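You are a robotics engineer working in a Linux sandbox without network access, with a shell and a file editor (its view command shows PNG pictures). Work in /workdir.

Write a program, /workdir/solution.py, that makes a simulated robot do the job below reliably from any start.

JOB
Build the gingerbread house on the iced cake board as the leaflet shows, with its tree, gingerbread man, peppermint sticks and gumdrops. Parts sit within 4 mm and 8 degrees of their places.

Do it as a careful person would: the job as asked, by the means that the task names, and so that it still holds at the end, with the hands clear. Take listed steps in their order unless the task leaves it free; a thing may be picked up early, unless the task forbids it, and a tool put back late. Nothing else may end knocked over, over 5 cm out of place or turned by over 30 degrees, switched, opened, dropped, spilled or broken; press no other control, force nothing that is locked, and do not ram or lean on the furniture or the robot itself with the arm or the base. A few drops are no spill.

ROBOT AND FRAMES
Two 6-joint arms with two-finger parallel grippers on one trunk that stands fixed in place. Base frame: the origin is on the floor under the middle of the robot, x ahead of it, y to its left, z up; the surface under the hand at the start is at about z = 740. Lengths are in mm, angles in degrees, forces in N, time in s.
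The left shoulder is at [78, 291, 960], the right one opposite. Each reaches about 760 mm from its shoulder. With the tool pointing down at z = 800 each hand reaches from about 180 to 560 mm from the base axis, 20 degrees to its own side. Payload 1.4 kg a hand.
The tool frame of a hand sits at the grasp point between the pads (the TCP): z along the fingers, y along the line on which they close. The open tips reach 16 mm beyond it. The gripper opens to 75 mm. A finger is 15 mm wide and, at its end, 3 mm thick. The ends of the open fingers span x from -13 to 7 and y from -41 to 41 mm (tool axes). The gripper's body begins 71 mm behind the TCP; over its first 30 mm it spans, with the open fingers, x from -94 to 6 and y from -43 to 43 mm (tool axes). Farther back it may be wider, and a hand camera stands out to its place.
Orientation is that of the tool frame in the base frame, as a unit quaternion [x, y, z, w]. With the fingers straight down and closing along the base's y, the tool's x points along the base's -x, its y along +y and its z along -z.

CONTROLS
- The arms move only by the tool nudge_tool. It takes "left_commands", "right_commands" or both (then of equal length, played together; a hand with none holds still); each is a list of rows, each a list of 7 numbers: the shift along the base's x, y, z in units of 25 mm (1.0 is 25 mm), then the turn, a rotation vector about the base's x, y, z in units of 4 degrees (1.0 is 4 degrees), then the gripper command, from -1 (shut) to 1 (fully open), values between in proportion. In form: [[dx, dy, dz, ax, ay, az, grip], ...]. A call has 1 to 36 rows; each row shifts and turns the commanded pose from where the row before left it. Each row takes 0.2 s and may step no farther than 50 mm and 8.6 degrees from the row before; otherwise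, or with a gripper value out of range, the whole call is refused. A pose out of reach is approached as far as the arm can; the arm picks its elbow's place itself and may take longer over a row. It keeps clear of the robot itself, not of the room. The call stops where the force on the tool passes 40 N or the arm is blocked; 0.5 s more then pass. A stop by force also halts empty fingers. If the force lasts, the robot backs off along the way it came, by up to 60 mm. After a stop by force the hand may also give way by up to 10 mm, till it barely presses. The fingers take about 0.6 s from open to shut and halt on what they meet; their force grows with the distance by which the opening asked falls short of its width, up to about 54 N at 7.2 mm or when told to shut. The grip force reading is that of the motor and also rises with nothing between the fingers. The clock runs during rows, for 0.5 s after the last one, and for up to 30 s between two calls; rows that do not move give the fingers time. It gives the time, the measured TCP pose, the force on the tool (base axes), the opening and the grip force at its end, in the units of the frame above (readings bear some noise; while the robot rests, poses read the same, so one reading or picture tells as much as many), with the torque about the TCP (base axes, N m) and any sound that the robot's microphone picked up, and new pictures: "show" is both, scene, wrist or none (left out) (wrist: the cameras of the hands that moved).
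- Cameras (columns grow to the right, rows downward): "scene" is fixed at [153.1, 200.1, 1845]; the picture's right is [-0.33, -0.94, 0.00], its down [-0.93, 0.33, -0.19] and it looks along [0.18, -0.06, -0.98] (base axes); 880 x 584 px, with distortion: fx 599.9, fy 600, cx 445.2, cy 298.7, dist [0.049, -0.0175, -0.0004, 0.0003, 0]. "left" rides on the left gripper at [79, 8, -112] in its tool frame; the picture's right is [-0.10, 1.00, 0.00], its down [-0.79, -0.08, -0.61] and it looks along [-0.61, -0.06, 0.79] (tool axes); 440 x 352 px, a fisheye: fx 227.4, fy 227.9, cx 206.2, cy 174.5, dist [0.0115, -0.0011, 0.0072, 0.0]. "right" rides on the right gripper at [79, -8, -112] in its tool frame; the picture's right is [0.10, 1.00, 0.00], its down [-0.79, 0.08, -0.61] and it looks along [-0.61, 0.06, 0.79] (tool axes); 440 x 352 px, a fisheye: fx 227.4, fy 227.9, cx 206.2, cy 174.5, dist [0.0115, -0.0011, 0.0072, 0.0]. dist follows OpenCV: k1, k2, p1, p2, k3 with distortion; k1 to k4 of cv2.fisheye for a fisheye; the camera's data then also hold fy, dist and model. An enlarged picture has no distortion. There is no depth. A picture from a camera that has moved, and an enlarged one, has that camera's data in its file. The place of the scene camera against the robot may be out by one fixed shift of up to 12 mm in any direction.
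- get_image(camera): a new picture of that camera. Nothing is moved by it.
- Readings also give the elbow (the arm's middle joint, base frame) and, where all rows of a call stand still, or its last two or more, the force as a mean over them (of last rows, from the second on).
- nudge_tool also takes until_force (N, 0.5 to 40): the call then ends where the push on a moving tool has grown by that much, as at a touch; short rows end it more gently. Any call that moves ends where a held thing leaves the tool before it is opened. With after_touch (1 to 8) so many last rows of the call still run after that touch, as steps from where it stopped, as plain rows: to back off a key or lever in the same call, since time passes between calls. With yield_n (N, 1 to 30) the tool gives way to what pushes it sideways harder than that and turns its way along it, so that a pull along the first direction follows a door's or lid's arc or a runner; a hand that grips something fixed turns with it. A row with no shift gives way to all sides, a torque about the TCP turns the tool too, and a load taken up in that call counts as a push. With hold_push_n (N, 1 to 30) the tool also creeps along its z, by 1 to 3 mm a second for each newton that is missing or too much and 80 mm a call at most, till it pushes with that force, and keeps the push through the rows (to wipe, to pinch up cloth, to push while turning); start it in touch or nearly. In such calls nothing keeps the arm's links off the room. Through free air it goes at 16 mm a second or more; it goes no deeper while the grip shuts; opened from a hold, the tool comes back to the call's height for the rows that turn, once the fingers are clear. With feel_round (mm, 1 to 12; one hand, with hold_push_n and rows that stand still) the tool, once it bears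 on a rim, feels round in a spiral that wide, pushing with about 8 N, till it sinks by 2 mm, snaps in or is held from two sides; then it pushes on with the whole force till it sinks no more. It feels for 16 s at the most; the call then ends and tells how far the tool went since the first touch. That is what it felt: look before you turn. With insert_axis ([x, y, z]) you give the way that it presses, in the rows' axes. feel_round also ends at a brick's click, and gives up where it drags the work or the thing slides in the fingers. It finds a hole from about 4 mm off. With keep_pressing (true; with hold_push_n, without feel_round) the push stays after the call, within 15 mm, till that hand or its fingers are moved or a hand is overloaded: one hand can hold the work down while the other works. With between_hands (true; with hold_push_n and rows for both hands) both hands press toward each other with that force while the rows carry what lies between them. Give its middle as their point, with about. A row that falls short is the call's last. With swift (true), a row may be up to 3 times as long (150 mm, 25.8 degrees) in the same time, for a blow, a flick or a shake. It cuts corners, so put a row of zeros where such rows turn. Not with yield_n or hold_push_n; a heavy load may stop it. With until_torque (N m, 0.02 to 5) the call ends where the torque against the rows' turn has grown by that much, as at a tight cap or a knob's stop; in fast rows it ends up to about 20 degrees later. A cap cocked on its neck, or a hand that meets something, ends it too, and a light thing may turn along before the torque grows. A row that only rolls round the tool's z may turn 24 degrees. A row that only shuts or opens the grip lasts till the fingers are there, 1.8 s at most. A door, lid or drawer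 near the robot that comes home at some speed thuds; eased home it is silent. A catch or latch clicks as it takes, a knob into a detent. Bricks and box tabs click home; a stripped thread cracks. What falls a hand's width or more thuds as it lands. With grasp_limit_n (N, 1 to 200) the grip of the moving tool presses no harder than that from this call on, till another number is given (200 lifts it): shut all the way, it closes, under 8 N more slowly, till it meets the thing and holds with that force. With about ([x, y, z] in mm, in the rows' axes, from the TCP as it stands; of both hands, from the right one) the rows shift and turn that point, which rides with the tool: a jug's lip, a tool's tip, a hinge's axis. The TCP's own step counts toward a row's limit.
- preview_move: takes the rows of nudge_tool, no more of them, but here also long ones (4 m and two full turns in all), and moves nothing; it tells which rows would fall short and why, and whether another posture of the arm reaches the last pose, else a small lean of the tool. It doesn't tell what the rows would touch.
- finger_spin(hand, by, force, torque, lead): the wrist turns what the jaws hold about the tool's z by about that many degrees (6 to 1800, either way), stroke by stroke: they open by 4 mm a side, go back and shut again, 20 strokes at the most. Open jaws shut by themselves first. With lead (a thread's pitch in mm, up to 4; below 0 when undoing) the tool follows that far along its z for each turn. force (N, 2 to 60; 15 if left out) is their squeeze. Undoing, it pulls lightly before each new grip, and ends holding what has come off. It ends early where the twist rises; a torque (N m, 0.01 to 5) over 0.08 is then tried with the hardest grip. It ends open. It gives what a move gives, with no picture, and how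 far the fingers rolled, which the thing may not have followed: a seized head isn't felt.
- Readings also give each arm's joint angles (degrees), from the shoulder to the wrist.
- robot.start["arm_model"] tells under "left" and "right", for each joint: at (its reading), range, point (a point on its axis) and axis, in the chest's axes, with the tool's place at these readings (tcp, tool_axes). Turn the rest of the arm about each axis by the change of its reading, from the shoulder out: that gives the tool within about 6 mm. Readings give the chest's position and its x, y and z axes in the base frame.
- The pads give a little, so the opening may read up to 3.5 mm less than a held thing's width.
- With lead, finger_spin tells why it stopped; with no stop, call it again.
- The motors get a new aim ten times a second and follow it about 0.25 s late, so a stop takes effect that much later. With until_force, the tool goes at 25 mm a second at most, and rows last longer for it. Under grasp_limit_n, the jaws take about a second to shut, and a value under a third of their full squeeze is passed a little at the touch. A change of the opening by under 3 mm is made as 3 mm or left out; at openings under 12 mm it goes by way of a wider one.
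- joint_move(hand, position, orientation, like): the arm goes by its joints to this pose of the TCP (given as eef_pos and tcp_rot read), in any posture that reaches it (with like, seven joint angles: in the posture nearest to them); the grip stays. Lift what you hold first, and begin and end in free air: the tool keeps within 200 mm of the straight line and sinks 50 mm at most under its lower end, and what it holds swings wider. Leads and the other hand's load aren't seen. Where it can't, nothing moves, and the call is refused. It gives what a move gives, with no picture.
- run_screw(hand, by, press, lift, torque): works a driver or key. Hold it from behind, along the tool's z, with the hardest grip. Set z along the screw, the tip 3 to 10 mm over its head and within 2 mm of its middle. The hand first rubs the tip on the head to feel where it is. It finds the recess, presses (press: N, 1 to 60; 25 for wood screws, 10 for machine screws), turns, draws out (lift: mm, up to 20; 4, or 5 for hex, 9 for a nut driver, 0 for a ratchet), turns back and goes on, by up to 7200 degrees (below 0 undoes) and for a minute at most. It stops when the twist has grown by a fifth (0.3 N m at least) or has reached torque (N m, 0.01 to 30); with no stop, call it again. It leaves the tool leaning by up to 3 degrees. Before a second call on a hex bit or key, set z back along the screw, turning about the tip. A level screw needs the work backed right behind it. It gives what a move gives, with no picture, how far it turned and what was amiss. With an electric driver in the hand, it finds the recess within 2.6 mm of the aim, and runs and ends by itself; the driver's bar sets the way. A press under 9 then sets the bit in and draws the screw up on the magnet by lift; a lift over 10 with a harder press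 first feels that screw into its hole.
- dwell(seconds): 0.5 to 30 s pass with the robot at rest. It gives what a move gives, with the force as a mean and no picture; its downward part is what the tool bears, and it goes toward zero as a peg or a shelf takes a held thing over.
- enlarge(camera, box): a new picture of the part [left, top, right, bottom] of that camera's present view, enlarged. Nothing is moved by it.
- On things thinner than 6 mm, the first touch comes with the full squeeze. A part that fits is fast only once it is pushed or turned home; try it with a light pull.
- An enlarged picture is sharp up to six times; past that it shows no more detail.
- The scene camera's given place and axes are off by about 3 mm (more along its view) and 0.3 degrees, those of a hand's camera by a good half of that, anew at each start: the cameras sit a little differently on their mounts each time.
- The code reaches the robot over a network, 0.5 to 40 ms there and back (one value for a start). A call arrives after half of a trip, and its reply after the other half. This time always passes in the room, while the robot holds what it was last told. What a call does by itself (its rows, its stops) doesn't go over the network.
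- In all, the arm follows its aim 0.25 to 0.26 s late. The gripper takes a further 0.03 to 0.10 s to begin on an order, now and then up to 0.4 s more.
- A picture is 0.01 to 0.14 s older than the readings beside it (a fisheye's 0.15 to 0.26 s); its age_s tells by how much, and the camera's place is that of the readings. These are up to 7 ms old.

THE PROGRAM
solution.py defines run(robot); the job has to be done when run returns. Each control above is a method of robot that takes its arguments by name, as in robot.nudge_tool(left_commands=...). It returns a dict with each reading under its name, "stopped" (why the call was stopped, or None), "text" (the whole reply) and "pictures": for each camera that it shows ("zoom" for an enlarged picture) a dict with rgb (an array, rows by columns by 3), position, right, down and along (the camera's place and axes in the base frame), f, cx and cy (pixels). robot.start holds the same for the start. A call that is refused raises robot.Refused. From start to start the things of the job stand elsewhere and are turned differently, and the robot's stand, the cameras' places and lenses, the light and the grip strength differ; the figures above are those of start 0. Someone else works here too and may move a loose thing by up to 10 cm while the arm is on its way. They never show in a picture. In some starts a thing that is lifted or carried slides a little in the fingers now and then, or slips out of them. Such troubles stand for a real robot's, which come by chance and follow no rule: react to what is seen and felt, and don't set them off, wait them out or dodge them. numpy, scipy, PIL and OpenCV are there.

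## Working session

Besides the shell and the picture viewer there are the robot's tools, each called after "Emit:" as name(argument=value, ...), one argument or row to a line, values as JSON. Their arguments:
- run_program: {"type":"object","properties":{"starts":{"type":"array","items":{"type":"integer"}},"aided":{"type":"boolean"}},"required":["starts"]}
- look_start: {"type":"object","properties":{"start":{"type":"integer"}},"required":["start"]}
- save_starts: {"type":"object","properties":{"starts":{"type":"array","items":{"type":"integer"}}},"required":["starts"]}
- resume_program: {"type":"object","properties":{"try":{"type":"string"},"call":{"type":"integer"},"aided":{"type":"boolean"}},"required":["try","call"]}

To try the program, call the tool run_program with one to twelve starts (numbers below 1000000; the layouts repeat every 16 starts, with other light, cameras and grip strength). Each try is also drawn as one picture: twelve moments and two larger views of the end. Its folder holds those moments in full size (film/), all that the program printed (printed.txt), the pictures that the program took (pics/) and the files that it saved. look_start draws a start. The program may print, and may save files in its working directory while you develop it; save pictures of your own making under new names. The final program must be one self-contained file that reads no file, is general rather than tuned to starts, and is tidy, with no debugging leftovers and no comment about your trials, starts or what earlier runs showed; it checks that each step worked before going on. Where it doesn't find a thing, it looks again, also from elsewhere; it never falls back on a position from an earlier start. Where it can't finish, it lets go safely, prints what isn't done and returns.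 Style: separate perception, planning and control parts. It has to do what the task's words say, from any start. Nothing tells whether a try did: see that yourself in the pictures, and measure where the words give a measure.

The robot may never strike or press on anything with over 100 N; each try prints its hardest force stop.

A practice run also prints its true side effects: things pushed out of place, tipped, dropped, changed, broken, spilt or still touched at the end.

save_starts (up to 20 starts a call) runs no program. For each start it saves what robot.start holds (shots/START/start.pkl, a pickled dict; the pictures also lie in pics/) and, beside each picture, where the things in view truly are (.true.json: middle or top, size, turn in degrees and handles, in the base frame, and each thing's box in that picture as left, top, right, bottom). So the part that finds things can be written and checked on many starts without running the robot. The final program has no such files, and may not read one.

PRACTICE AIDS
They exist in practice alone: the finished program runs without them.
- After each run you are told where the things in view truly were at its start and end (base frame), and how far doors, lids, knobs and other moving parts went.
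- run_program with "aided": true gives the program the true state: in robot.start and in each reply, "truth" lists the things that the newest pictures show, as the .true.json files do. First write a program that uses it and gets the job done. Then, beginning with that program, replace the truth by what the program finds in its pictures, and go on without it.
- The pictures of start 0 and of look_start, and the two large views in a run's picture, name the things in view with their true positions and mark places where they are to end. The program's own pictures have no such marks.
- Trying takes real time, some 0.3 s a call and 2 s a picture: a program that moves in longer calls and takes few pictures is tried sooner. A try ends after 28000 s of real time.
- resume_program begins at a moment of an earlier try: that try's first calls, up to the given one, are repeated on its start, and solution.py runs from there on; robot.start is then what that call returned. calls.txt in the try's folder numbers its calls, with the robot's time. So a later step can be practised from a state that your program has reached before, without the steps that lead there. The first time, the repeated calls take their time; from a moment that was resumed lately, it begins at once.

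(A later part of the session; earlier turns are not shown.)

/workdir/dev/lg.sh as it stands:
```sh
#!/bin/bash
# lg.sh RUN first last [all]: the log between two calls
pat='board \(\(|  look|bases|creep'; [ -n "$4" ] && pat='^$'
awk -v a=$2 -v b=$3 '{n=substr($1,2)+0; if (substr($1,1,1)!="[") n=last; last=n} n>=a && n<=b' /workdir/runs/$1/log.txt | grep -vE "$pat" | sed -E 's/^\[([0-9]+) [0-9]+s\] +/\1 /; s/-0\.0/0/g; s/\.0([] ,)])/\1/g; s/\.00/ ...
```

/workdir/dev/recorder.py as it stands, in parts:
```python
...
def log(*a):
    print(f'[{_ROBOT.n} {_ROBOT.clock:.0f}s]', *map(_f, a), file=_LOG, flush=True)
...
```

```bash
cd /workdir/dev; W=260 ./lg.sh 038_start49 796 872 all | grep -v creep; echo; W=260 ./lg.sh 038_start51 718 735 all | grep -v creep; cat looks.py
```

```text
796 STATE 796 cpu 221.47
796 PLAN chimney right 0.80 0 20 [0.5 0 -0.9 -3.5 0 45.1] 
798 seek chimney ((0.28,521,-374,-11),(0.43,518,-367,81),(0.13,519,-378,166),(0.24,517,-376,-107),(0.08,525,-370,29),(0.11,524,-371,119))
798 scattered 12 0.37 0.39
798 look chimney (18,0.39) (18,0.39) hand [0.1 0 0.1] thing [-11.5 9.5] -70.60
798 TROUBLE Lost lost sight of the chimney
803 seek chimney ((0,605,-367,15),(0,605,-367,105),(0,597,-367,90),(0,597,-367,180),(0,605,-367,165),(0,605,-367,-105),(0,609,-363,60),(0,609,-363,150),(0,605,-367,120),(0,605,-367,-150),(0,621,-367,90),(0,621,-367,180),(0,629,-367,0),(0,629,-367,90),(0,629,-3
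804 seek chimney ((0,597,-367,90),(0,597,-367,180),(0,609,-367,150),(0,609,-367,-120),(0,605,-367,30),(0,605,-367,120),(0,601,-371,0),(0,601,-371,90),(0,601,-363,60),(0,601,-363,150),(0,605,-367,120),(0,605,-367,-150),(0,625,-367,0),(0,625,-367,90),(0,621,-371
805 seek chimney ((0,609,-367,150),(0,609,-367,-120),(0,597,-367,90),(0,597,-367,180),(0,601,-371,0),(0,601,-371,90),(0,605,-367,120),(0,605,-367,-150),(0,605,-367,30),(0,605,-367,120),(0,601,-363,60),(0,601,-363,150),(0,625,-367,0),(0,625,-367,90),(0,621,-371
806 seek chimney ((0,598,-370,90),(0,598,-370,180),(0,602,-370,15),(0,602,-370,105),(0,610,-366,45),(0,610,-366,135),(0,602,-366,120),(0,602,-366,-150),(0,602,-366,165),(0,602,-366,-105),(0,626,-370,0),(0,626,-370,90),(0,622,-370,90),(0,622,-370,180),(0,626,-3
808 seek chimney ((0.11,517,-376,0),(0.12,515,-377,90),(0.38,518,-381,146),(0.17,516,-381,-121),(0.11,514,-381,30),(0.20,513,-384,121),(0.22,515,-384,122),(0.11,515,-381,-150),(0.09,512,-382,91),(0.11,515,-378,179),(0.22,513,-382,58),(0.38,517,-381,146),(0.09,
810 seek chimney ((0.09,519,-372,1),(0.05,516,-366,90),(0.41,515,-379,142),(0.19,509,-378,-137),(0.24,519,-377,162),(0.17,516,-372,-105),(0.15,518,-377,32),(0.22,517,-379,124),(0,606,-370,30),(0,606,-370,120),(0.13,517,-372,74),(0.22,520,-377,162),(0,606,-366,
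812 seek chimney ((0.09,519,-372,1),(0.05,516,-366,90),(0.22,518,-377,162),(0.15,515,-372,-105),(0.41,515,-379,142),(0.19,509,-378,-137),(0.15,518,-377,32),(0.22,517,-379,124),(0.29,519,-373,59),(0.34,520,-378,146),(0.07,518,-374,105),(0.08,514,-369,-166),(0,4
814 seek chimney ((0,204,-442,0),(0.16,197,-442,89),(0.06,201,-454,150),(0.10,199,-451,-120),(0,200,-330,0),(0,200,-330,90),(0.04,200,-439,121),(0.05,197,-441,-149),(0.05,201,-319,30),(0.17,197,-319,120),(0.09,195,-313,60),(0.04,200,-315,150),(0.05,198,-442,30
816 seek chimney ((0,196,-158,30),(0,196,-158,120),(0,196,-154,60),(0,196,-154,150),(0,196,-166,0),(0,196,-166,90),(0,200,-354,15),(0,200,-354,105),(0.12,194,-222,1),(0.12,196,-223,91),(0,201,-363,45),(0.02,198,-364,136),(0.33,191,-322,2),(0,195,-330,91),(0.04
818 seek chimney ((0,606,-170,60),(0,606,-170,150),(0,626,-170,15),(0,626,-170,105),(0,630,-170,45),(0,630,-170,135),(0,602,-170,135),(0,602,-170,-135),(0,626,-166,90),(0,626,-166,180),(0,602,-170,30),(0,602,-170,120),(0,630,-170,120),(0,630,-170,-150),(0,622,
820 seek chimney ((0.40,543,-173,15),(0.10,546,-171,105),(0.19,549,-172,60),(0.20,548,-179,150),(0.35,547,-175,91),(0.33,546,-174,-180),(0.10,550,-163,166),(0.08,550,-162,-104),(0.03,540,-172,134),(0.22,547,-179,-135),(0.08,521,-170,45),(0.18,524,-169,134),(0.
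822 seek chimney ((0.03,207,-82,0),(0.03,205,-82,90),(0,196,-162,30),(0,196,-162,120),(0.12,193,-82,31),(0.03,200,-81,120),(0,196,-170,0),(0.08,196,-172,90),(0,196,-166,60),(0,196,-167,150),(0.10,197,-81,166),(0,200,-74,-105),(0.08,196,-172,90),(0,196,-170,180
824 seek chimney ((0,470,30,0),(0,470,30,90),(0,470,30,0),(0,470,30,90),(0,470,30,0),(0,470,30,90),(0,470,30,0),(0,470,30,90),(0,470,30,0),(0,470,30,90),(0,470,30,0),(0,470,30,90),(0,470,30,0),(0,470,30,90),(0,470,30,0),(0,470,30,90),(0,470,30,0),(0,470,30,90)
826 seek chimney ((0,290,142,45),(0,290,142,135),(0,290,130,15),(0,290,130,105),(0,290,150,75),(0,290,150,165),(0,290,126,165),(0,290,126,-105),(0,374,142,90),(0,374,142,180),(0,290,138,105),(0,290,138,-165),(0,366,154,45),(0.50,367,155,135),(0,290,134,135),(0
826 PLAN chimney left 0.30 0 20 [0.2 0 -1 -1.2 0 45.9] 
828 seek chimney ((0.03,311,159,138),(0.03,312,161,-138),(0.30,312,153,3),(0.23,313,150,99),(0.10,264,129,104),(0.10,264,132,-165))
828 scattered 12 0.34 0.35
828 look chimney (22,0.35) (22,0.35) hand [0.1 1.6 0.7] thing [2.6 8.5] -88.10
828 TROUBLE Lost lost sight of the chimney
832 seek chimney ((0.12,187,234,120),(0.15,186,233,-150),(0.09,187,238,0),(0.22,186,237,90),(0.12,189,230,149),(0.10,191,228,-121),(0.29,186,233,90),(0.33,184,233,-180),(0.05,191,227,60),(0.12,189,230,149),(0.17,186,233,30),(0.12,187,234,120),(0.31,184,213,1),
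833 seek chimney ((0.26,186,237,119),(0.15,185,232,-147),(0.15,184,237,0),(0.13,186,239,91),(0.15,187,233,150),(0.09,190,225,-121),(0.09,191,226,58),(0.15,187,233,150),(0.35,186,229,91),(0.40,184,229,-179),(0.14,185,233,30),(0.26,186,237,119),(0.33,184,213,1),
834 seek chimney ((0.17,187,237,120),(0.07,183,231,-150),(0.24,186,237,1),(0.22,186,237,90),(0.09,191,231,150),(0.10,191,229,-120),(0.05,188,231,60),(0.09,191,231,150),(0.35,186,229,91),(0.40,183,229,-179),(0.12,185,232,29),(0.17,187,237,120),(0.33,184,213,1),
835 seek chimney ((0.27,183,237,122),(0.17,184,234,-150),(0.28,185,234,0),(0.31,185,234,90),(0.39,183,230,177),(0.32,185,230,-93),(0.37,185,230,90),(0.38,183,230,-180),(0.09,190,229,59),(0.12,187,234,150),(0.07,184,234,30),(0.27,183,237,122),(0.05,189,252,150)
836 seek chimney ((0,374,246,90),(0,374,246,180),(0,374,234,0),(0,374,234,90),(0,370,246,45),(0,370,246,135),(0,374,250,165),(0,374,250,-105),(0,374,262,0),(0,374,262,90),(0,374,238,135),(0,374,238,-135),(0,370,226,165),(0,370,226,-105),(0,366,222,30),(0,366,2
837 seek chimney ((0,200,6,165),(0,200,6,-105),(0.03,193,-27,45),(0.15,188,-28,136),(0,196,2,90),(0,196,2,180),(0,200,-2,0),(0,200,-2,90),(0.04,198,-1,120),(0.04,200,0,-149),(0,192,-26,15),(0,192,-26,105),(0.04,195,-1,30),(0.04,198,-1,120),(0.25,186,-23,75),(0
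839 seek chimney ((0.35,183,230,0),(0.37,185,230,90),(0.20,184,236,120),(0.09,185,230,-150),(0.39,183,230,177),(0.32,185,230,-93),(0.09,190,229,59),(0.12,187,234,150),(0.37,185,230,90),(0.38,183,230,-180),(0.09,179,300,61),(0.19,186,304,150),(0.10,184,303,90),
840 seek chimney ((0,546,-146,150),(0,546,-146,-120),(0,546,-146,30),(0,546,-146,120),(0,546,-146,120),(0,546,-146,-150),(0,546,-146,60),(0,546,-146,150),(0.04,548,-94,0),(0,546,-94,90),(0,546,-102,135),(0.04,546,-102,-135),(0,546,-122,75),(0,546,-122,165),(0,
842 seek chimney ((0,374,242,45),(0,374,242,135),(0,374,230,15),(0,374,230,105),(0,374,254,15),(0,374,254,105),(0,374,230,75),(0,374,230,165),(0,374,234,165),(0,374,234,-105),(0,374,238,105),(0,374,238,-165),(0,374,230,135),(0,374,230,-135),(0,374,254,135),(0,
844 seek chimney ((0,470,30,0),(0,470,30,90),(0,470,30,0),(0,470,30,90),(0,470,30,0),(0,470,30,90),(0,470,30,0),(0,470,30,90),(0,470,30,0),(0,470,30,90),(0,470,30,0),(0,470,30,90),(0,470,30,0),(0,470,30,90),(0,470,30,0),(0,470,30,90),(0,470,30,0),(0,470,30,90)
846 seek chimney ((0,606,-138,0),(0,606,-138,90),(0,614,-142,30),(0,614,-142,120),(0,606,-150,90),(0,606,-150,180),(0,606,-150,165),(0,606,-150,-105),(0,610,-138,135),(0,609,-138,-135),(0,614,-146,60),(0,614,-146,150),(0,606,-126,105),(0,607,-126,-165),(0,602,
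848 seek chimney ((0,470,230,0),(0,470,230,90),(0,470,230,0),(0,470,230,90),(0,470,230,0),(0,470,230,90),(0,470,230,0),(0,470,230,90),(0,470,230,0),(0,470,230,90),(0,470,230,0),(0,470,230,90),(0,470,230,0),(0,470,230,90),(0,470,230,0),(0,470,230,90),(0,470,230
850 seek chimney ((0,200,-270,60),(0,200,-270,150),(0,200,-266,30),(0,200,-266,120),(0,196,-234,165),(0.09,196,-234,-105),(0,196,-222,0),(0,196,-222,90),(0.20,193,-266,88),(0.11,200,-265,180),(0,196,-239,90),(0,196,-238,180),(0,196,-230,60),(0,196,-230,150),(0
852 seek chimney ((0,180,526,0),(0,180,526,90),(0,180,550,0),(0,180,550,90),(0.11,182,518,150),(0.07,183,518,-121),(0,180,546,30),(0,180,546,120),(0,180,522,30),(0.08,182,522,120),(0.08,182,522,121),(0.12,182,519,-149),(0,180,574,0),(0,180,574,90),(0,180,542,1
854 seek chimney ((0.24,523,-371,0),(0.23,521,-374,88),(0.20,524,-369,30),(0.19,522,-376,121),(0.47,525,-372,165),(0.42,524,-374,-105),(0.54,525,-376,138),(0.33,524,-375,-131),(0.39,522,-371,57),(0.88,523,-373,149))
854 PLAN chimney right 0.80 0 20 [0.5 0 -0.9 -3.5 0 45.1] 
856 seek chimney ((0.21,520,-377,166),(0.22,517,-378,-104),(0.14,523,-370,25),(0.13,522,-372,124),(0.14,523,-373,-2),(0.15,523,-378,89))
856 scattered 12 0.25 0.40
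856 look chimney (19,0.40) (19,0.40) hand [-0.2 -1 0.3] thing [-5.3 1.5] -73.30
856 TROUBLE Lost lost sight of the chimney
861 seek chimney ((0,617,-371,15),(0,617,-371,105),(0,617,-371,90),(0,617,-371,180),(0,621,-371,165),(0,621,-371,-105),(0,621,-367,135),(0,621,-367,-135),(0,617,-367,60),(0,617,-367,150),(0,597,-371,165),(0,597,-371,-105),(0,593,-371,0),(0,593,-371,90),(0,597,
862 seek chimney ((0,617,-371,15),(0,617,-371,105),(0,613,-371,90),(0,613,-371,180),(0,613,-367,150),(0,613,-367,-120),(0,613,-375,45),(0,613,-375,135),(0,605,-367,120),(0,605,-367,-150),(0,593,-371,0),(0,593,-371,90),(0,629,-371,120),(0,629,-371,-150),(0,637,
863 seek chimney ((0,605,-371,30),(0,605,-371,120),(0,617,-371,90),(0,617,-371,180),(0,601,-371,0),(0,601,-371,90),(0,609,-371,165),(0,609,-371,-105),(0,613,-371,60),(0,613,-371,150),(0,609,-367,135),(0,609,-367,-135),(0,625,-371,0),(0,625,-371,90),(0,629,-375
864 seek chimney ((0,606,-370,30),(0,606,-370,120),(0,610,-370,0),(0,610,-370,90),(0,610,-366,150),(0,610,-366,-120),(0,618,-370,90),(0,618,-370,180),(0,614,-370,60),(0,614,-370,150),(0,606,-370,120),(0,606,-370,-150),(0,594,-362,90),(0,594,-362,180),(0,630,-3
866 seek chimney ((0.39,518,-378,156),(0.08,517,-379,-107),(0.49,518,-379,143),(0.33,513,-380,-133),(0.11,514,-381,91),(0.12,518,-378,178),(0.16,520,-374,0),(0.18,514,-373,87),(0.16,518,-380,31),(0.33,516,-381,128),(0.35,514,-380,57),(0.51,517,-380,146),(0,494
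866 PLAN chimney right 0.60 0 20 [0.4 0 -0.9 -3 0 45.3] 
868 seek chimney ((0.18,513,-378,1),(0.16,511,-379,89),(0.13,522,-372,29),(0.85,522,-380,143))
868 look chimney (37,0.93) (37,0.93) hand [-0.5 0 -1.2] thing [4.3 2.8] -1.30
870 look chimney (44,0.96) (44,0.96) hand [-0.5 -0.2 -1.2] thing [0 0.8] -0.20
872 look chimney (56,0.97) (56,0.97) hand [-0.3 -0.8 -1.4] thing [0.2 0.5] 0
872 hover 10 [-0.1 -1.4 -2] [-0.1 0.3 0.3]

718 board (((309,0.97),(79,0.98)),((252,0.81),(97,0.96))) part [0.1 -0.3 -0.3 0.3 0.7 0.5] hands ((2.95,0.28),(0.96,0.20))
718 SET lower tree half [-0.3 -0.1 0.9 0.4 1.1 0.4] (176,0.97) TRUE ([-0.4 0.8 0],-1,0)
719 STATE 719 cpu 173.39
719 PLAN chimney right 0.50 0 20 [0.3 0 -1 -1.8 0 45.8] 
721 seek chimney ((0.37,369,-366,23),(0.40,362,-364,117),(0.41,363,-370,3),(0.47,364,-374,93),(0.13,366,-367,62),(0.07,366,-367,151))
721 scattered 12 0.47 0.49
721 look chimney (21,0.49) (21,0.49) hand [0 -0.7 -0.2] thing [-4.4 1.7] -89.90
721 TROUBLE Lost lost sight of the chimney
725 seek chimney ((0.40,366,-366,32),(0.17,367,-369,120),(0.71,371,-370,1),(0.47,368,-368,92),(0.12,368,-368,60),(0.08,367,-371,150),(0.27,370,-375,152),(0.11,371,-370,-119),(0.17,367,-372,119),(0.33,369,-369,-151),(0.37,363,-367,91),(0.62,366,-369,-178),(0.42
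725 PLAN chimney right 0.50 0 20 [0.3 0 -1 -1.8 0 45.8] 
727 seek chimney ((0.93,372,-370,3),(0.47,364,-374,93))
727 look chimney (39,0.95) (39,0.95) hand [0.1 0 0] thing [2.5 -0.2] 2.20
729 look chimney (49,0.89) (49,0.89) hand [-0.1 0 0.1] thing [-0.4 0] 00
731 look chimney (68,0.85) (68,0.85) hand [0.5 -0.3 -1.5] thing [0.6 0.2] -0.10
731 hover 10 [1.1 -0.8 -1.9] [-0.1 -0.7 -0.2]
"""the looks of a run, restored with the present models"""
from replay import *
from l_handle import *
from tools import grid,rectify,bgr
from dbg import draw
class Look:
    def __init__(s,d,calls,L):
        s.n,s.truth,s.run,s.tints=L['n'],L['truth'],d,L.get('tints'); s.bodies=[]; side=1
        for name,T,p,place in L['bodies']:
            mesh=SHAPES.get(name)
            if name=='mount': mesh=block(MOUNT_LOW,MOUNT_HIGH,HAND)
            if name.endswith(' hand'): mesh=PALM
            if name=='finger': mesh=FINGERS[side]; side=-side
            if name=='link': mesh=block((-36,-36,-30),(36,36,280),UNSURE)
            b=Body(name,T,mesh); b.kind=name; b.place=place; s.bodies.append(b)
        for b,(_,_,p,_) in zip(s.bodies,L['bodies']): b.parent=None if p is None else s.bodies[p]
        s._v=[(calls[n],c) for n,c in L['views']]; s._views=None
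        s.freeb=[s.bodies[i] for i in L['free']]; s.start=L['start']; s.after=[b.local for b in s.freeb]
        pr=L['prior'].reshape(-1,6).copy(); pr[:,3:]=np.degrees(pr[:,3:]); s.free=dict(zip(s.freeb,pr))
        s.watched=[s.bodies[i] for i in L['watched']]; s.others=[b for b in s.bodies if b.mesh]; s.board=s.bodies[0]
    @property
    def views(s):
        if s._views is None: s._views=[View(list(full(s.run,c)['pictures'].values())[0],s.bodies[k]) for c,k in s._v]
        return s._views
    def rewind(s):
        for b,T in zip(s.freeb,s.start): b.local=T
    def named(s,name): return [b for b in s.bodies if b.name==name]
def looks(run):
    d,c=calls(run); c={x[0]:x for x in c}; out={}
    with open(d+'/looks.pkl','rb') as f:
        while True:
            try: L=pickle.load(f)
            except (EOFError,pickle.UnpicklingError): break
            out[L['n']]=Look(d,c,L)
    return out
def flat(view,T,ur,vr,s=5,**k):
    """a view rectified onto the xy plane of T"""
    C=view.camera.world; z=dict(rgb=view.rgb,position=C[:3,3],right=C[:3,0],down=C[:3,1],along=C[:3,2],f=view.f[0],cx=view.centre[0],cy=view.centre[1])
    return rectify(z,T[:3,3],T[:3,0],T[:3,1],ur,vr,s,**k)
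def deg(T):
    v=pose_twist(T); v[3:]=np.degrees(v[3:]); return np.round(v,1)
np.set_printoptions(suppress=True,precision=2,linewidth=200)
```

```bash
cd /workdir/dev; cat sheet.py; cat dbg.py; ./py sheet.py 038_start49 798-798 >/dev/null; ls ../runs/038_start49/pics | grep -E "^0?(798|856|868|808|854)"; ls ../runs/038_start49 | head -20
```

```text
"""sheet.py RUN first last [step] : contact sheet of the fit overlays"""
from tools import *
import sys,os
run=glob.glob('/workdir/runs/'+sys.argv[1])[0]; want=sys.argv[2:]
fs=sorted(glob.glob(run+'/fits/*.jpg'))
def ok(n):
    for w in want:
        a,_,b=w.partition('-')
        if int(a)<=n<=int(b or a): return True
ims=[]
for f in fs:
    n=int(os.path.basename(f)[:4])
    if ok(n):
        im=cv2.imread(f)
        for k in range(im.shape[1]//440):
            t=im[:,440*k:440*k+440].copy(); cv2.putText(t,str(n),(4,18),0,0.6,(0,255,255),2); ims.append(t)
n=len(ims); cols=min(n,4 if n>6 else 3); grid(ims,cols,(440,440) if n<=6 else (380,380))
import sys; sys.path.insert(0,'/workdir/dev/src')
from tools import *
from d_vision import *
def cam_pose(p): return pose(Rotation.from_matrix(np.array([p['right'],p['down'],p['along']]).T).as_matrix(),p['position'])
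def draw(fit,view,gain=1.6,s=2):
    im=np.clip(bgr(view.rgb)*gain,0,255).astype('u1'); im=cv2.resize(im,None,fx=s,fy=s,interpolation=cv2.INTER_CUBIC)
    for o in fit.outlines:
        if o.view is not view: continue
        px=view.pixels(apply(inverse(view.camera.world)@o.body.world,o.points)); m=o.misses()
        for p,mi,w in zip(px,m,o.weight):
            if np.isfinite(p).all():
                cv2.circle(im,tuple(np.round(((p+0.5)*s-0.5)*16).astype(int)),int(12*s),(0,255,0) if w>0.3 and abs(mi)<1.8 else (0,0,255),-1,cv2.LINE_AA,4)
    return im
854_zoom.json
854_zoom.png
calls.pkl
calls.txt
film
film.png
fits
log.txt
looks.pkl
pics
printed.txt
solution.py
state_1066.npy
state_1066.pkl
state_1122.npy
state_1122.pkl
state_1181.npy
state_1181.pkl
state_1238.npy
state_1238.pkl
state_1293.npy
state_1293.pkl
```

```bash
cd /workdir/dev; ./py sheet.py 038_start49 798 856 868 870; cat replay.py
```

```text
import sys; sys.path.insert(0,'/workdir/dev')
import pickle,cv2,glob,os,numpy as np
def calls(run):
    d=glob.glob(f'/workdir/runs/{run}')[0]; out=[]
    with open(d+'/calls.pkl','rb') as f:
        while True:
            try: out.append(pickle.load(f))
            except (EOFError,pickle.UnpicklingError): break
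    files=sorted((f for f in os.listdir(d+'/pics') if f.endswith('.png') and not f.startswith('000_')),key=lambda f:int(f.split('_')[0])); i=0
    for n,name,args,r in out:
        for k,p in (r.get('pictures') or {}).items():
            if n==0: p['file']=f'000_{k}.png'
            else: p['file']=files[i]; assert k in files[i]; i+=1
    return d,out
def full(d,c):
    n,name,args,r=c; r=dict(r)
    if r.get('pictures'): r['pictures']={k:dict(p,rgb=cv2.imread(f'{d}/pics/'+p['file'])[...,::-1].copy()) for k,p in r['pictures'].items()}
    return r
class End(BaseException): pass
class Replay:
    """gives the recorded replies in order, whatever is asked"""
    class Refused(Exception): pass
    def __init__(s,run,until=None):
        s.d,s.c=calls(run); s.start=full(s.d,s.c[0]); s.i=0; s.until=until or len(s.c)-1
    def __getattr__(s,name):
        def call(**a):
            s.i+=1
            if s.i>s.until: raise End()
            if s.c[s.i][1]!=name: print('replay diverges at',s.i,name,s.c[s.i][1]); raise End()
            return full(s.d,s.c[s.i])
        return call
```

View /tmp/v.png

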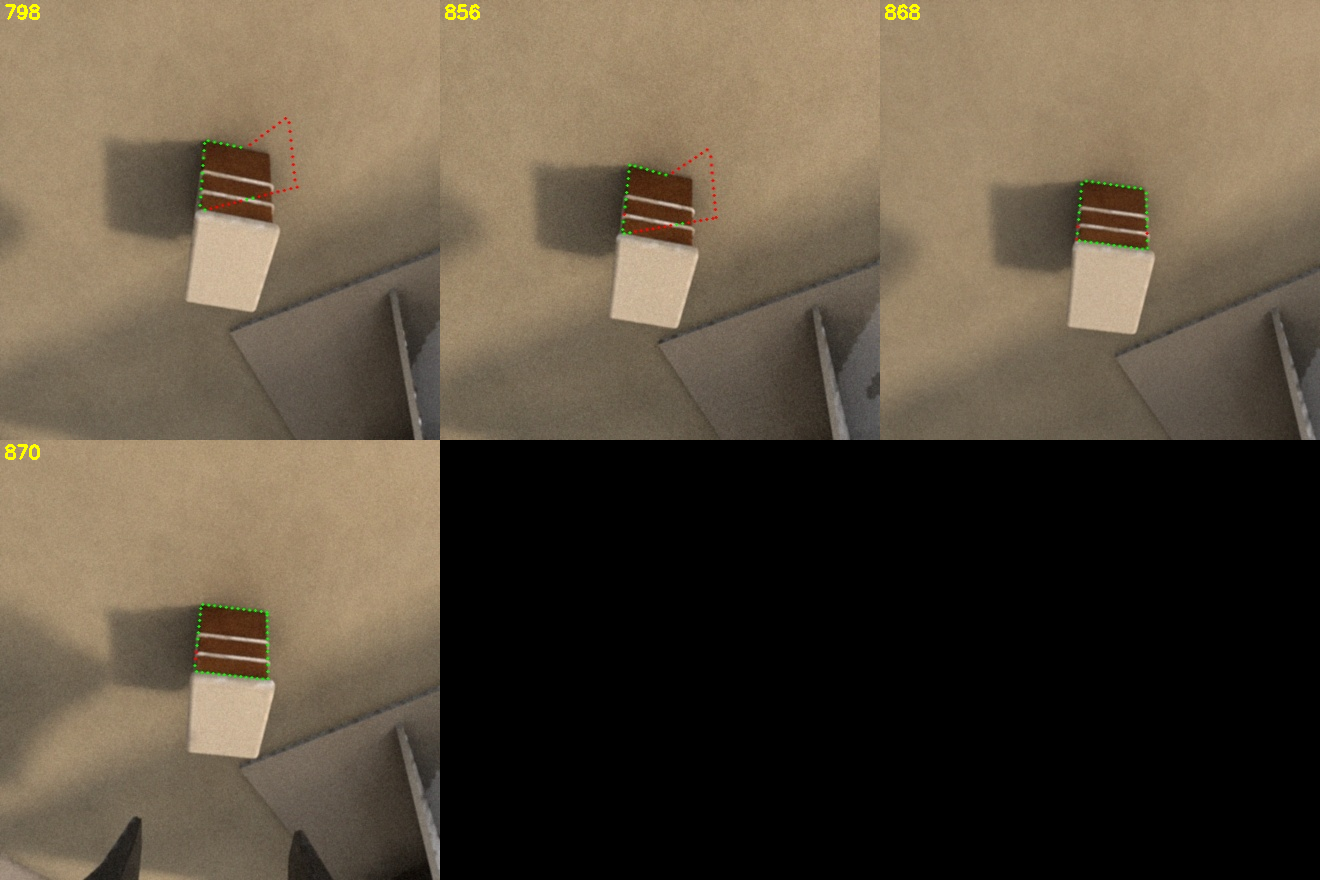

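```bash
cd /workdir/dev; cat > /tmp/seeks.py <<'E'
import re,glob,sys
for f in sorted(glob.glob('/workdir/runs/038_*/log.txt')):
    out=[]
    for l in open(f):
        m=re.match(r'\[(\d+) \d+s\] seek (.*?) \(\((.*)',l)
        if m and int(m[1])<95:
            t=re.findall(r'([\d.]+),(-?\d+),(-?\d+),(-?\d+)',m[3])
            b=max(t,key=lambda x:float(x[0]))
            out.append(f'{m[2][:6]} {b[0]}/{len(t)}')
    print(f[-18:-8],' | '.join(o for o in out if not o.startswith('board')))
E
python3 /tmp/seeks.py; grep -h "look chimney\|SET chimney" ../runs/038_*/log.txt | sed -E 's/ hand .*thing/ /' | cut -c1-130 | awk '{print}' | head -90
```

```text
38_start49 wide r 0.94/2 | narrow 0.93/2 | roof 0.98/1 | roof 0.97/1 | chimne 0.98/2 | stick  0.93/1 | red gu 1.00/1 | green  1.00/1 | yellow 0.94/1
38_start51 wide r 0.96/2 | narrow 0.93/2 | roof 0.98/1 | roof 0.96/1 | chimne 0.80/2 | stick  0.96/1 | red gu 1.00/1 | green  1.00/1 | yellow 1.00/1
38_start52 wide r 0.97/18 | narrow 0.96/2 | roof 0.98/1 | roof 0.98/1 | chimne 0.80/2 | stick  0.93/1 | red gu 1.00/1 | green  1.00/1 | yellow 0.94/1
38_start53 wide r 0.95/20 | narrow 0.88/2 | roof 0.98/1 | roof 0.98/1 | chimne 0.79/8 | stick  0.92/1 | red gu 1.00/1 | green  1.00/1 | yellow 0.18/10 | yellow 0.17/10 | yellow 0.14/10 | yellow 0.13/10 | yellow 0.11/10 | yellow 0.00/10 | yellow 0.00/10 | yellow 0.04/10 | yellow 0.00/10 | yellow 0.00/10
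38_start54 wide r 0.94/2 | narrow 0.93/2 | roof 0.95/1 | roof 0.95/1 | chimne 0.78/10 | stick  0.90/3 | red gu 0.75/10 | green  1.00/1 | yellow 1.00/1
38_start55 wide r 0.94/2 | narrow 0.92/2 | roof 0.98/1 | roof 0.96/1 | chimne 0.80/2 | stick  0.95/1 | red gu 0.96/1 | green  1.00/1 | yellow 0.96/1
38_start58 wide r 0.94/2 | narrow 0.93/2 | roof 0.98/1 | roof 0.96/1 | chimne 0.84/2 | stick  0.94/1 | red gu 1.00/1 | green  1.00/1 | yellow 0.97/1
38_start59 wide r 0.96/2 | narrow 0.91/2 | roof 0.95/1 | roof 0.98/1 | chimne 0.80/8 | stick  0.89/1 | red gu 1.00/1 | green  1.00/1 | yellow 1.00/1
38_start60 wide r 0.94/2 | narrow 0.94/2 | roof 0.98/1 | roof 0.96/1 | chimne 0.82/2 | stick  0.97/1 | red gu 1.00/1 | green  1.00/1 | yellow 1.00/1
38_start63 wide r 0.95/2 | narrow 0.93/2 | roof 0.96/1 | roof 0.96/1 | chimne 0.83/2 | stick  0.95/1 | red gu 1.00/1 | green  1.00/1 | yellow 1.00/1
[798 994s]   look chimney (18,0.39) (18,0.39)  [-11.5 9.5] -70.60
[828 1080s]   look chimney (22,0.35) (22,0.35)  [2.6 8.5] -88.10
[856 1145s]   look chimney (19,0.40) (19,0.40)  [-5.3 1.5] -73.30
[868 1170s]   look chimney (37,0.93) (37,0.93)  [4.3 2.8] -1.30
[870 1173s]   look chimney (44,0.96) (44,0.96)  [0.0 0.8] -0.20
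[872 1175s]   look chimney (56,0.97) (56,0.97)  [0.2 0.5] 0.00
[877 1178s]   look chimney (59,0.95) (59,0.95)  [0.1 0.0] 0.10
[921 1224s]   SET chimney [1.9 -0.2 0.1 -0.0 1.4 -0.9] (48,0.98) TRUE ([-0.6 0.3 0.7],1,0)
[721 954s]   look chimney (21,0.49) (21,0.49)  [-4.4 1.7] -89.90
[727 963s]   look chimney (39,0.95) (39,0.95)  [2.5 -0.2] 2.20
[729 966s]   look chimney (49,0.89) (49,0.89)  [-0.4 -0.0] -0.00
[731 968s]   look chimney (68,0.85) (68,0.85)  [0.6 0.2] -0.10
[736 971s]   look chimney (80,0.92) (80,0.92)  [0.0 0.0] 0.00
[751 998s]   look chimney (24,0.57) (24,0.57)  [-0.8 -3.6] 8.80
[753 1002s]   look chimney (45,0.67) (45,0.67)  [7.1 -0.2] 0.20
[755 1005s]   look chimney (40,0.48) (40,0.48)  [-0.6 0.2] -0.10
[762 1019s]   look chimney (37,0.65) (37,0.65)  [-7.5 0.6] 0.50
[764 1023s]   look chimney (42,0.59) (42,0.59)  [-2.9 -0.2] 0.00
[766 1026s]   look chimney (40,0.41) (40,0.41)  [-0.5 0.3] -0.60
[773 1042s]   look chimney (24,0.59) (24,0.59)  [-8.3 0.6] -1.50
[775 1045s]   look chimney (44,0.70) (44,0.70)  [6.7 0.6] -0.20
[777 1048s]   look chimney (40,0.47) (40,0.47)  [-0.2 -0.1] 0.00
[783 1052s]   look chimney (42,0.40) (42,0.40)  [-0.1 0.0] -0.00
[791 1069s]   look chimney (34,0.60) (34,0.60)  [-6.5 -1.2] 1.30
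[793 1073s]   look chimney (35,0.49) (35,0.49)  [-3.4 0.7] 0.70
[795 1076s]   look chimney (48,0.48) (48,0.48)  [-0.4 0.0] -0.00
[800 1079s]   look chimney (44,0.40) (44,0.40)  [-0.1 -0.0] -0.20
[844 1161s]   SET chimney [0.9 -0.1 -1.5 0.5 -1.3 -1.8] (26,0.45) TRUE ([-18.6 0.3 -8.3],0,52)
[1021 1243s]   look chimney (42,0.95) (42,0.95)  [0.8 -2.3] 1.70
[1023 1247s]   look chimney (45,0.94) (45,0.94)  [-1.0 0.3] -0.10
[1025 1250s]   look chimney (58,0.95) (58,0.95)  [0.1 0.3] -0.00
[1031 1254s]   look chimney (67,0.97) (67,0.97)  [0.2 0.0] 0.00
[1076 1307s]   SET chimney [1.6 -0.4 0.2 -0.4 -0.1 -0.3] (68,0.92) TRUE ([-2.3 -3.5 0.7],0,0)
[736 988s]   look chimney (50,0.93) (50,0.93)  [0.9 0.0] -10.00
[738 991s]   look chimney (60,0.95) (60,0.95)  [1.9 1.4] 0.70
[740 994s]   look chimney (71,0.92) (71,0.92)  [0.3 -0.8] 0.20
[745 997s]   look chimney (76,0.92) (76,0.92)  [0.1 -0.2] 0.00
[792 1057s]   SET chimney [0.1 -1.3 1.0 -2.0 1.3 -0.3] (62,0.95) TRUE ([-3.4 -1.9 0.7],0,0)
[858 1014s]   look chimney (52,0.93) (52,0.93)  [-0.2 -1.0] -4.50
[860 1016s]   look chimney (61,0.95) (61,0.95)  [-1.1 0.2] 0.10
[862 1019s]   look chimney (72,0.95) (72,0.95)  [0.7 0.1] -0.00
[868 1023s]   look chimney (77,0.95) (77,0.95)  [0.1 0.0] -0.00
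[914 1084s]   SET chimney [1.0 -0.9 0.8 0.2 -0.4 -0.1] (71,0.83) TRUE ([-3.2 -0.5 0.7],0,2)
[765 1025s]   look chimney (38,0.83) (38,0.83)  [-2.4 -0.5] -3.80
[767 1029s]   look chimney (54,0.95) (54,0.95)  [-0.2 1.1] -0.20
[769 1032s]   look chimney (69,1.00) (69,1.00)  [0.8 0.2] -0.10
[775 1035s]   look chimney (70,0.97) (70,0.97)  [0.2 -0.1] 0.00
[820 1100s]   SET chimney [-0.0 -0.1 1.8 -0.9 4.9 -0.1] (72,0.92) TRUE ([5.3 -1.8 0.7],0,5)
[789 999s]   look chimney (32,0.91) (32,0.91)  [1.8 -0.0] 0.50
[791 1002s]   look chimney (34,0.81) (34,0.81)  [-0.9 0.4] -0.10
[793 1004s]   look chimney (58,0.97) (58,0.97)  [0.3 0.2] -0.10
[798 1007s]   look chimney (66,0.99) (66,0.99)  [0.0 0.0] 0.10
[846 1061s]   SET chimney [-0.2 -1.0 1.0 0.1 -0.1 0.4] (80,0.88) TRUE ([2.7 -1.0 0.7],1,0)
[975 1159s]   look chimney (57,1.00) (57,1.00)  [1.5 2.9] -0.10
[977 1162s]   look chimney (64,0.96) (64,0.96)  [0.3 0.7] 0.20
[979 1165s]   look chimney (76,0.96) (76,0.96)  [0.1 0.2] 0.10
[984 1168s]   look chimney (77,0.95) (77,0.95)  [0.1 0.0] -0.10
[1029 1222s]   SET chimney [-0.9 0.5 -0.1 0.2 1.2 -1.2] (41,0.68) TRUE ([-2.6 -0.6 0.7],0,0)
[777 975s]   look chimney (62,0.98) (62,0.98)  [0.5 -0.3] -5.00
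[779 978s]   look chimney (66,0.99) (66,0.99)  [0.1 -0.8] -0.00
[781 981s]   look chimney (78,0.99) (78,0.99)  [-0.2 -0.5] 0.00
[786 984s]   look chimney (83,0.95) (83,0.95)  [-0.0 -0.0] -0.00
[834 1037s]   SET chimney [-0.9 1.8 1.0 0.2 -0.6 0.7] (56,0.88) TRUE ([0.8 2.8 0.7],1,0)
```

```bash
cd /workdir/dev; cat > /tmp/shares.py <<'E'
import re,glob,collections,numpy as np
D=collections.defaultdict(list); S=collections.defaultdict(list)
for f in sorted(glob.glob('/workdir/runs/038_*/log.txt')):
    for l in open(f):
        m=re.match(r'\[(\d+) \d+s\]\s+look (.*?) \((\d+),([\d.]+)\) \((\d+),([\d.]+)\)',l)
        if m: D[m[2]].append((float(m[4]),f[-10:-8],m[1]))
        m=re.match(r'\[(\d+) \d+s\]\s+SET (.*?) \[.*?\] \((\d+),([\d.]+)\)',l)
        if m: S[m[2]].append((float(m[4]),f[-10:-8],m[1]))
for T in D,S:
    for k,v in T.items():
        v.sort(); print(k,len(v),'med',v[len(v)//2][0],' '.join(f'{a}@{b}:{c}' for a,b,c in v[:7]))
    print()
E
python3 /tmp/shares.py
```

```text
wall 84 med 0.89 0.74@52:149 0.79@51:150 0.79@59:171 0.82@49:91 0.82@54:113 0.82@59:113 0.82@60:161
door 184 med 0.72 0.55@54:253 0.55@54:351 0.56@54:277 0.56@54:301 0.56@54:326 0.6@54:229 0.6@54:376
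window gable 44 med 0.89 0.67@60:500 0.67@60:505 0.68@60:498 0.72@60:496 0.78@60:330 0.79@60:341 0.81@60:334
doorway gable 40 med 0.89 0.82@49:454 0.83@49:449 0.84@53:362 0.85@52:345 0.85@58:349 0.85@60:627 0.86@49:445
roof 86 med 0.97 0.35@58:480 0.89@49:540 0.9@58:496 0.91@49:661 0.91@58:491 0.91@63:566 0.92@49:536
lower tree half 58 med 0.77 0.41@58:755 0.44@58:724 0.44@58:752 0.45@58:720 0.46@58:740 0.47@58:708 0.47@58:718
chimney 54 med 0.93 0.35@49:828 0.39@49:798 0.4@49:856 0.4@51:783 0.4@51:800 0.41@51:766 0.47@51:777
man 40 med 0.77 0.66@59:849 0.67@59:858 0.68@49:932 0.69@53:1083 0.7@51:856 0.7@53:1081 0.7@59:853
upper tree half 37 med 0.79 0.65@54:917 0.67@54:907 0.72@63:896 0.72@63:904 0.73@54:905 0.74@51:903 0.74@52:622
yellow gumdrop 46 med 0.79 0.0@52:703 0.0@52:712 0.0@52:721 0.0@52:730 0.0@52:739 0.0@52:748 0.0@52:757
green gumdrop 40 med 0.79 0.4@52:774 0.52@49:1133 0.52@54:1058 0.57@63:1050 0.6@52:769 0.67@49:1128 0.7@52:767
red gumdrop 44 med 0.88 0.58@60:1212 0.6@58:990 0.6@60:1207 0.62@49:1188 0.62@49:1193 0.63@52:830 0.64@58:997
stick 87 med 0.91 0.76@51:1160 0.76@51:1165 0.78@49:1244 0.79@53:1339 0.79@53:1389 0.8@52:883 0.8@53:1334
board 14 med 0.99 0.93@54:90 0.96@60:84 0.97@54:85 0.97@59:101 0.97@60:89 0.98@60:80 0.99@59:81

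wall 20 med 0.78 0.6@52:133 0.69@60:207 0.72@49:192 0.72@58:136 0.73@58:192 0.73@60:262 0.74@59:156
window gable 10 med 0.8 0.61@59:463 0.68@58:337 0.72@53:357 0.77@63:462 0.79@51:444 0.8@49:442 0.8@60:621
doorway gable 10 med 0.78 0.66@55:590 0.67@54:552 0.73@63:553 0.74@52:419 0.74@53:440 0.78@59:542 0.82@49:529
roof 19 med 0.95 0.88@58:602 0.94@53:503 0.94@60:821 0.95@49:648 0.95@49:740 0.95@51:599 0.95@54:614
lower tree half 12 med 0.95 0.48@58:676 0.6@58:681 0.78@58:678 0.8@52:553 0.88@59:786 0.92@63:774 0.95@49:795
chimney 9 med 0.88 0.45@51:844 0.68@60:1029 0.83@55:914 0.88@59:846 0.88@63:834 0.92@53:1076 0.92@58:820
man 10 med 0.79 0.63@49:976 0.7@58:876 0.7@59:904 0.73@53:1131 0.74@55:971 0.79@54:849 0.84@51:900
upper tree half 8 med 0.79 0.69@59:1001 0.73@52:698 0.77@53:1217 0.79@49:1065 0.79@55:1062 0.82@51:987 0.92@54:992
yellow gumdrop 8 med 0.94 0.38@55:1110 0.44@58:929 0.88@49:1121 0.93@51:1040 0.94@60:1146 0.95@54:1046 0.97@59:1057
green gumdrop 10 med 0.97 0.76@49:1180 0.77@58:982 0.79@63:1091 0.84@53:1271 0.96@54:1098 0.97@52:818 0.97@60:1200
red gumdrop 10 med 0.96 0.52@53:1326 0.73@63:1146 0.79@58:1037 0.81@60:1254 0.95@49:1237 0.96@59:1184 0.97@52:871
stick 20 med 0.7 0.49@53:1382 0.53@53:1448 0.55@49:1292 0.55@54:1267 0.67@49:1349 0.67@51:1265 0.67@55:1339
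door 4 med 0.97 0.95@53:277 0.96@52:263 0.97@60:327 0.98@58:255
```

```bash
cd /workdir/dev; for s in 52 53; do echo == $s; grep -n "TROUBLE\|PLAN\|GIVEN\|DONE\|INTERR\|REFUSED" ../runs/038_start$s/log.txt | grep -v "narrow rack\|PLAN door" | cut -d: -f2- | cut -c1-230; done
```

```text
== 52
[79 183s] PLAN wall left 0.40 0 20.00 [-0.2 0.0 -1.0 1.2 0.0 57.9] 
[134 283s] PLAN wall left 7.20 -11 20.00 [-0.3 0.0 -1.0 1.8 -0.0 57.8] 
[159 345s] INTERRUPTED right None (right hand out of reach, approached as far as the arm can: row 21 (row 21: the arm would meet the robot's body; short by 18.0 mm and 1.0 degrees))
[160 346s] INTERRUPTED right None (right hand out of reach, approached as far as the arm can: row 2 (row 2: the arm would meet the robot's body; short by 18.0 mm and 4.0 degrees))
[264 450s] PLAN window gable left 0.10 0 20.00 [0.0 0.0 -1.0 -0.0 0.0 91.0] 
[420 599s] PLAN roof right 1.60 0 20.00 [0.1 0.4 -0.9 -0.8 -2.9 22.3] 
[479 681s] PLAN roof right 0.80 0 20.00 [-0.0 -0.2 -1.0 0.3 1.2 22.9] 
[496 710s] INTERRUPTED right stopped in row 1 (right hand): the held thing left the tool; the commanded pose is now the measured one ()
[496 710s] TROUBLE Stopped stopped in row 1 (right hand): the held thing left the tool; the commanded pose is now the measured one
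[499 713s] INTERRUPTED right None (right hand out of reach, approached as far as the arm can: row 2 (row 2: the arm would meet the robot's body; short by 4.0 mm and 0.0 degrees))
[499 713s] GIVEN UP the right arm does not reach
[500 714s] PLAN lower tree half left 0.10 0 20.00 [-0.0 0.0 -1.0 0.0 -0.0 38.0] 
[554 772s] PLAN man left 0.40 0 20.00 [-0.3 0.0 -1.0 1.8 -0.0 50.8] 
[611 850s] PLAN upper tree half left 1.10 0 20.00 [-0.0 0.0 -1.0 -18.0 -0.0 48.0] 
[699 941s] PLAN yellow gumdrop right 2.10 0 20.00 [-0.1 0.0 -1.0 0.6 -0.2 20.5] 
[703 952s] TROUBLE Lost lost sight of the yellow gumdrop
[708 960s] PLAN yellow gumdrop right 2.10 0 20.00 [-0.1 0.0 -1.0 0.6 -0.2 20.5] 
[712 969s] TROUBLE Lost lost sight of the yellow gumdrop
[717 980s] PLAN yellow gumdrop right 2.10 0 20.00 [-0.1 0.0 -1.0 0.6 -0.2 20.5] 
[721 993s] TROUBLE Lost lost sight of the yellow gumdrop
[726 1004s] PLAN yellow gumdrop right 2.10 0 20.00 [-0.1 0.0 -1.0 0.6 -0.2 20.5] 
[730 1016s] TROUBLE Lost lost sight of the yellow gumdrop
[735 1027s] PLAN yellow gumdrop right 2.10 0 20.00 [-0.1 0.0 -1.0 0.6 -0.2 20.5] 
[739 1039s] TROUBLE Lost lost sight of the yellow gumdrop
[744 1050s] PLAN yellow gumdrop right 2.10 0 20.00 [-0.1 0.0 -1.0 0.6 -0.2 20.5] 
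[748 1062s] TROUBLE Lost lost sight of the yellow gumdrop
[753 1072s] PLAN yellow gumdrop right 2.10 0 20.00 [-0.1 0.0 -1.0 0.6 -0.2 20.5] 
[757 1084s] TROUBLE Lost lost sight of the yellow gumdrop
[762 1095s] GIVEN UP the yellow gumdrop does not stay in its place
[763 1096s] PLAN green gumdrop right 1.90 0 20.00 [0.0 0.0 -1.0 -0.0 0.0 20.5] 
[819 1166s] PLAN red gumdrop right 1.80 0 20.00 [0.0 0.0 -1.0 -0.0 -0.0 20.5] 
[872 1225s] PLAN stick right 0.10 0 20.00 [0.0 0.0 -1.0 -0.0 -0.0 55.0] 
[928 1294s] PLAN stick right 0.00 0 20.00 [0.0 -0.0 -1.0 -0.0 0.0 55.0] 
[948 1322s] INTERRUPTED left None (left hand out of reach, approached as far as the arm can: row 7 (row 7: the arm would meet the robot's body; short by 6.0 mm and 1.0 degrees))
[985 1363s] DONE (roof,chimney,yellow gumdrop) 
== 53
[109 276s] PLAN wall left 0.30 0 20.00 [-0.1 0.0 -1.0 0.6 0.0 58.0] 
[164 350s] PLAN wall left 1.60 0 20.00 [0.1 0.0 -1.0 -0.6 0.0 58.0] 
[278 482s] PLAN window gable left 0.40 0 20.00 [0.3 0.0 -1.0 -1.8 0.0 90.8] 
[379 592s] INTERRUPTED right None (right hand out of reach, approached as far as the arm can: row 13 (row 13: the arm would meet the robot's body; short by 9.0 mm and 2.0 degrees))
[441 638s] PLAN roof right 0.30 0 20.00 [0.0 0.0 -1.0 -0.0 -0.0 23.0] 
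[504 714s] PLAN roof left 1.90 0 20.00 [0.1 -0.6 -0.8 -1.0 3.9 21.7] 
[719 924s] INTERRUPTED left None (left hand out of reach, approached as far as the arm can: row 1 (row 1: the arm would meet the robot's body; short by 1.0 mm and 0.0 degrees))
[722 928s] TROUBLE FellShort the left arm does not reach
[728 948s] INTERRUPTED left None (left hand out of reach, approached as far as the arm can: row 4 (row 4: the arm would meet the robot's body; short by 13.0 mm and 1.0 degrees))
[735 955s] PLAN roof left 2.00 0 20.00 [0.1 -0.6 -0.8 -1.0 3.9 21.7] 
[958 1163s] PLAN lower tree half left 0.70 0 20.00 [-0.3 0.0 -0.9 13.4 -0.0 69.6] 
[1019 1236s] PLAN chimney right 0.40 0 20.00 [0.3 0.0 -0.9 -2.4 0.0 45.6] 
[1077 1309s] PLAN man left 0.70 0 20.00 [-0.3 0.0 -0.9 2.4 -0.0 50.6] 
[1132 1384s] PLAN upper tree half left 3.30 0 20.00 [-0.6 0.0 -0.8 22.5 -0.0 46.4] 
[1218 1486s] GIVEN UP the yellow gumdrop is out of reach
[1219 1516s] PLAN green gumdrop right 1.90 0 20.00 [0.0 -0.0 -1.0 -0.0 0.0 20.5] 
[1272 1592s] PLAN red gumdrop right 1.90 0 20.00 [-0.0 -0.0 -1.0 0.0 0.0 20.5] 
[1327 1673s] PLAN stick right 0.10 0 20.00 [-0.0 0.0 -1.0 0.0 -0.0 55.0] 
[1383 1762s] PLAN stick right 0.10 0 20.00 [-0.0 0.0 -1.0 0.0 -0.0 55.0] 
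[1390 1776s] INTERRUPTED right stopped in row 6 (right hand): the arm was blocked (forearm on something outside); the commanded pose is now the measured one ()
[1390 1776s] TROUBLE Stopped stopped in row 6 (right hand): the arm was blocked (forearm on something outside); the commanded pose is now the measured one
[1393 1780s] PLAN stick right 0.10 0 20.00 [0.1 -0.0 -1.0 -0.6 0.2 55.0] 
[1450 1855s] DONE (yellow gumdrop) 
```

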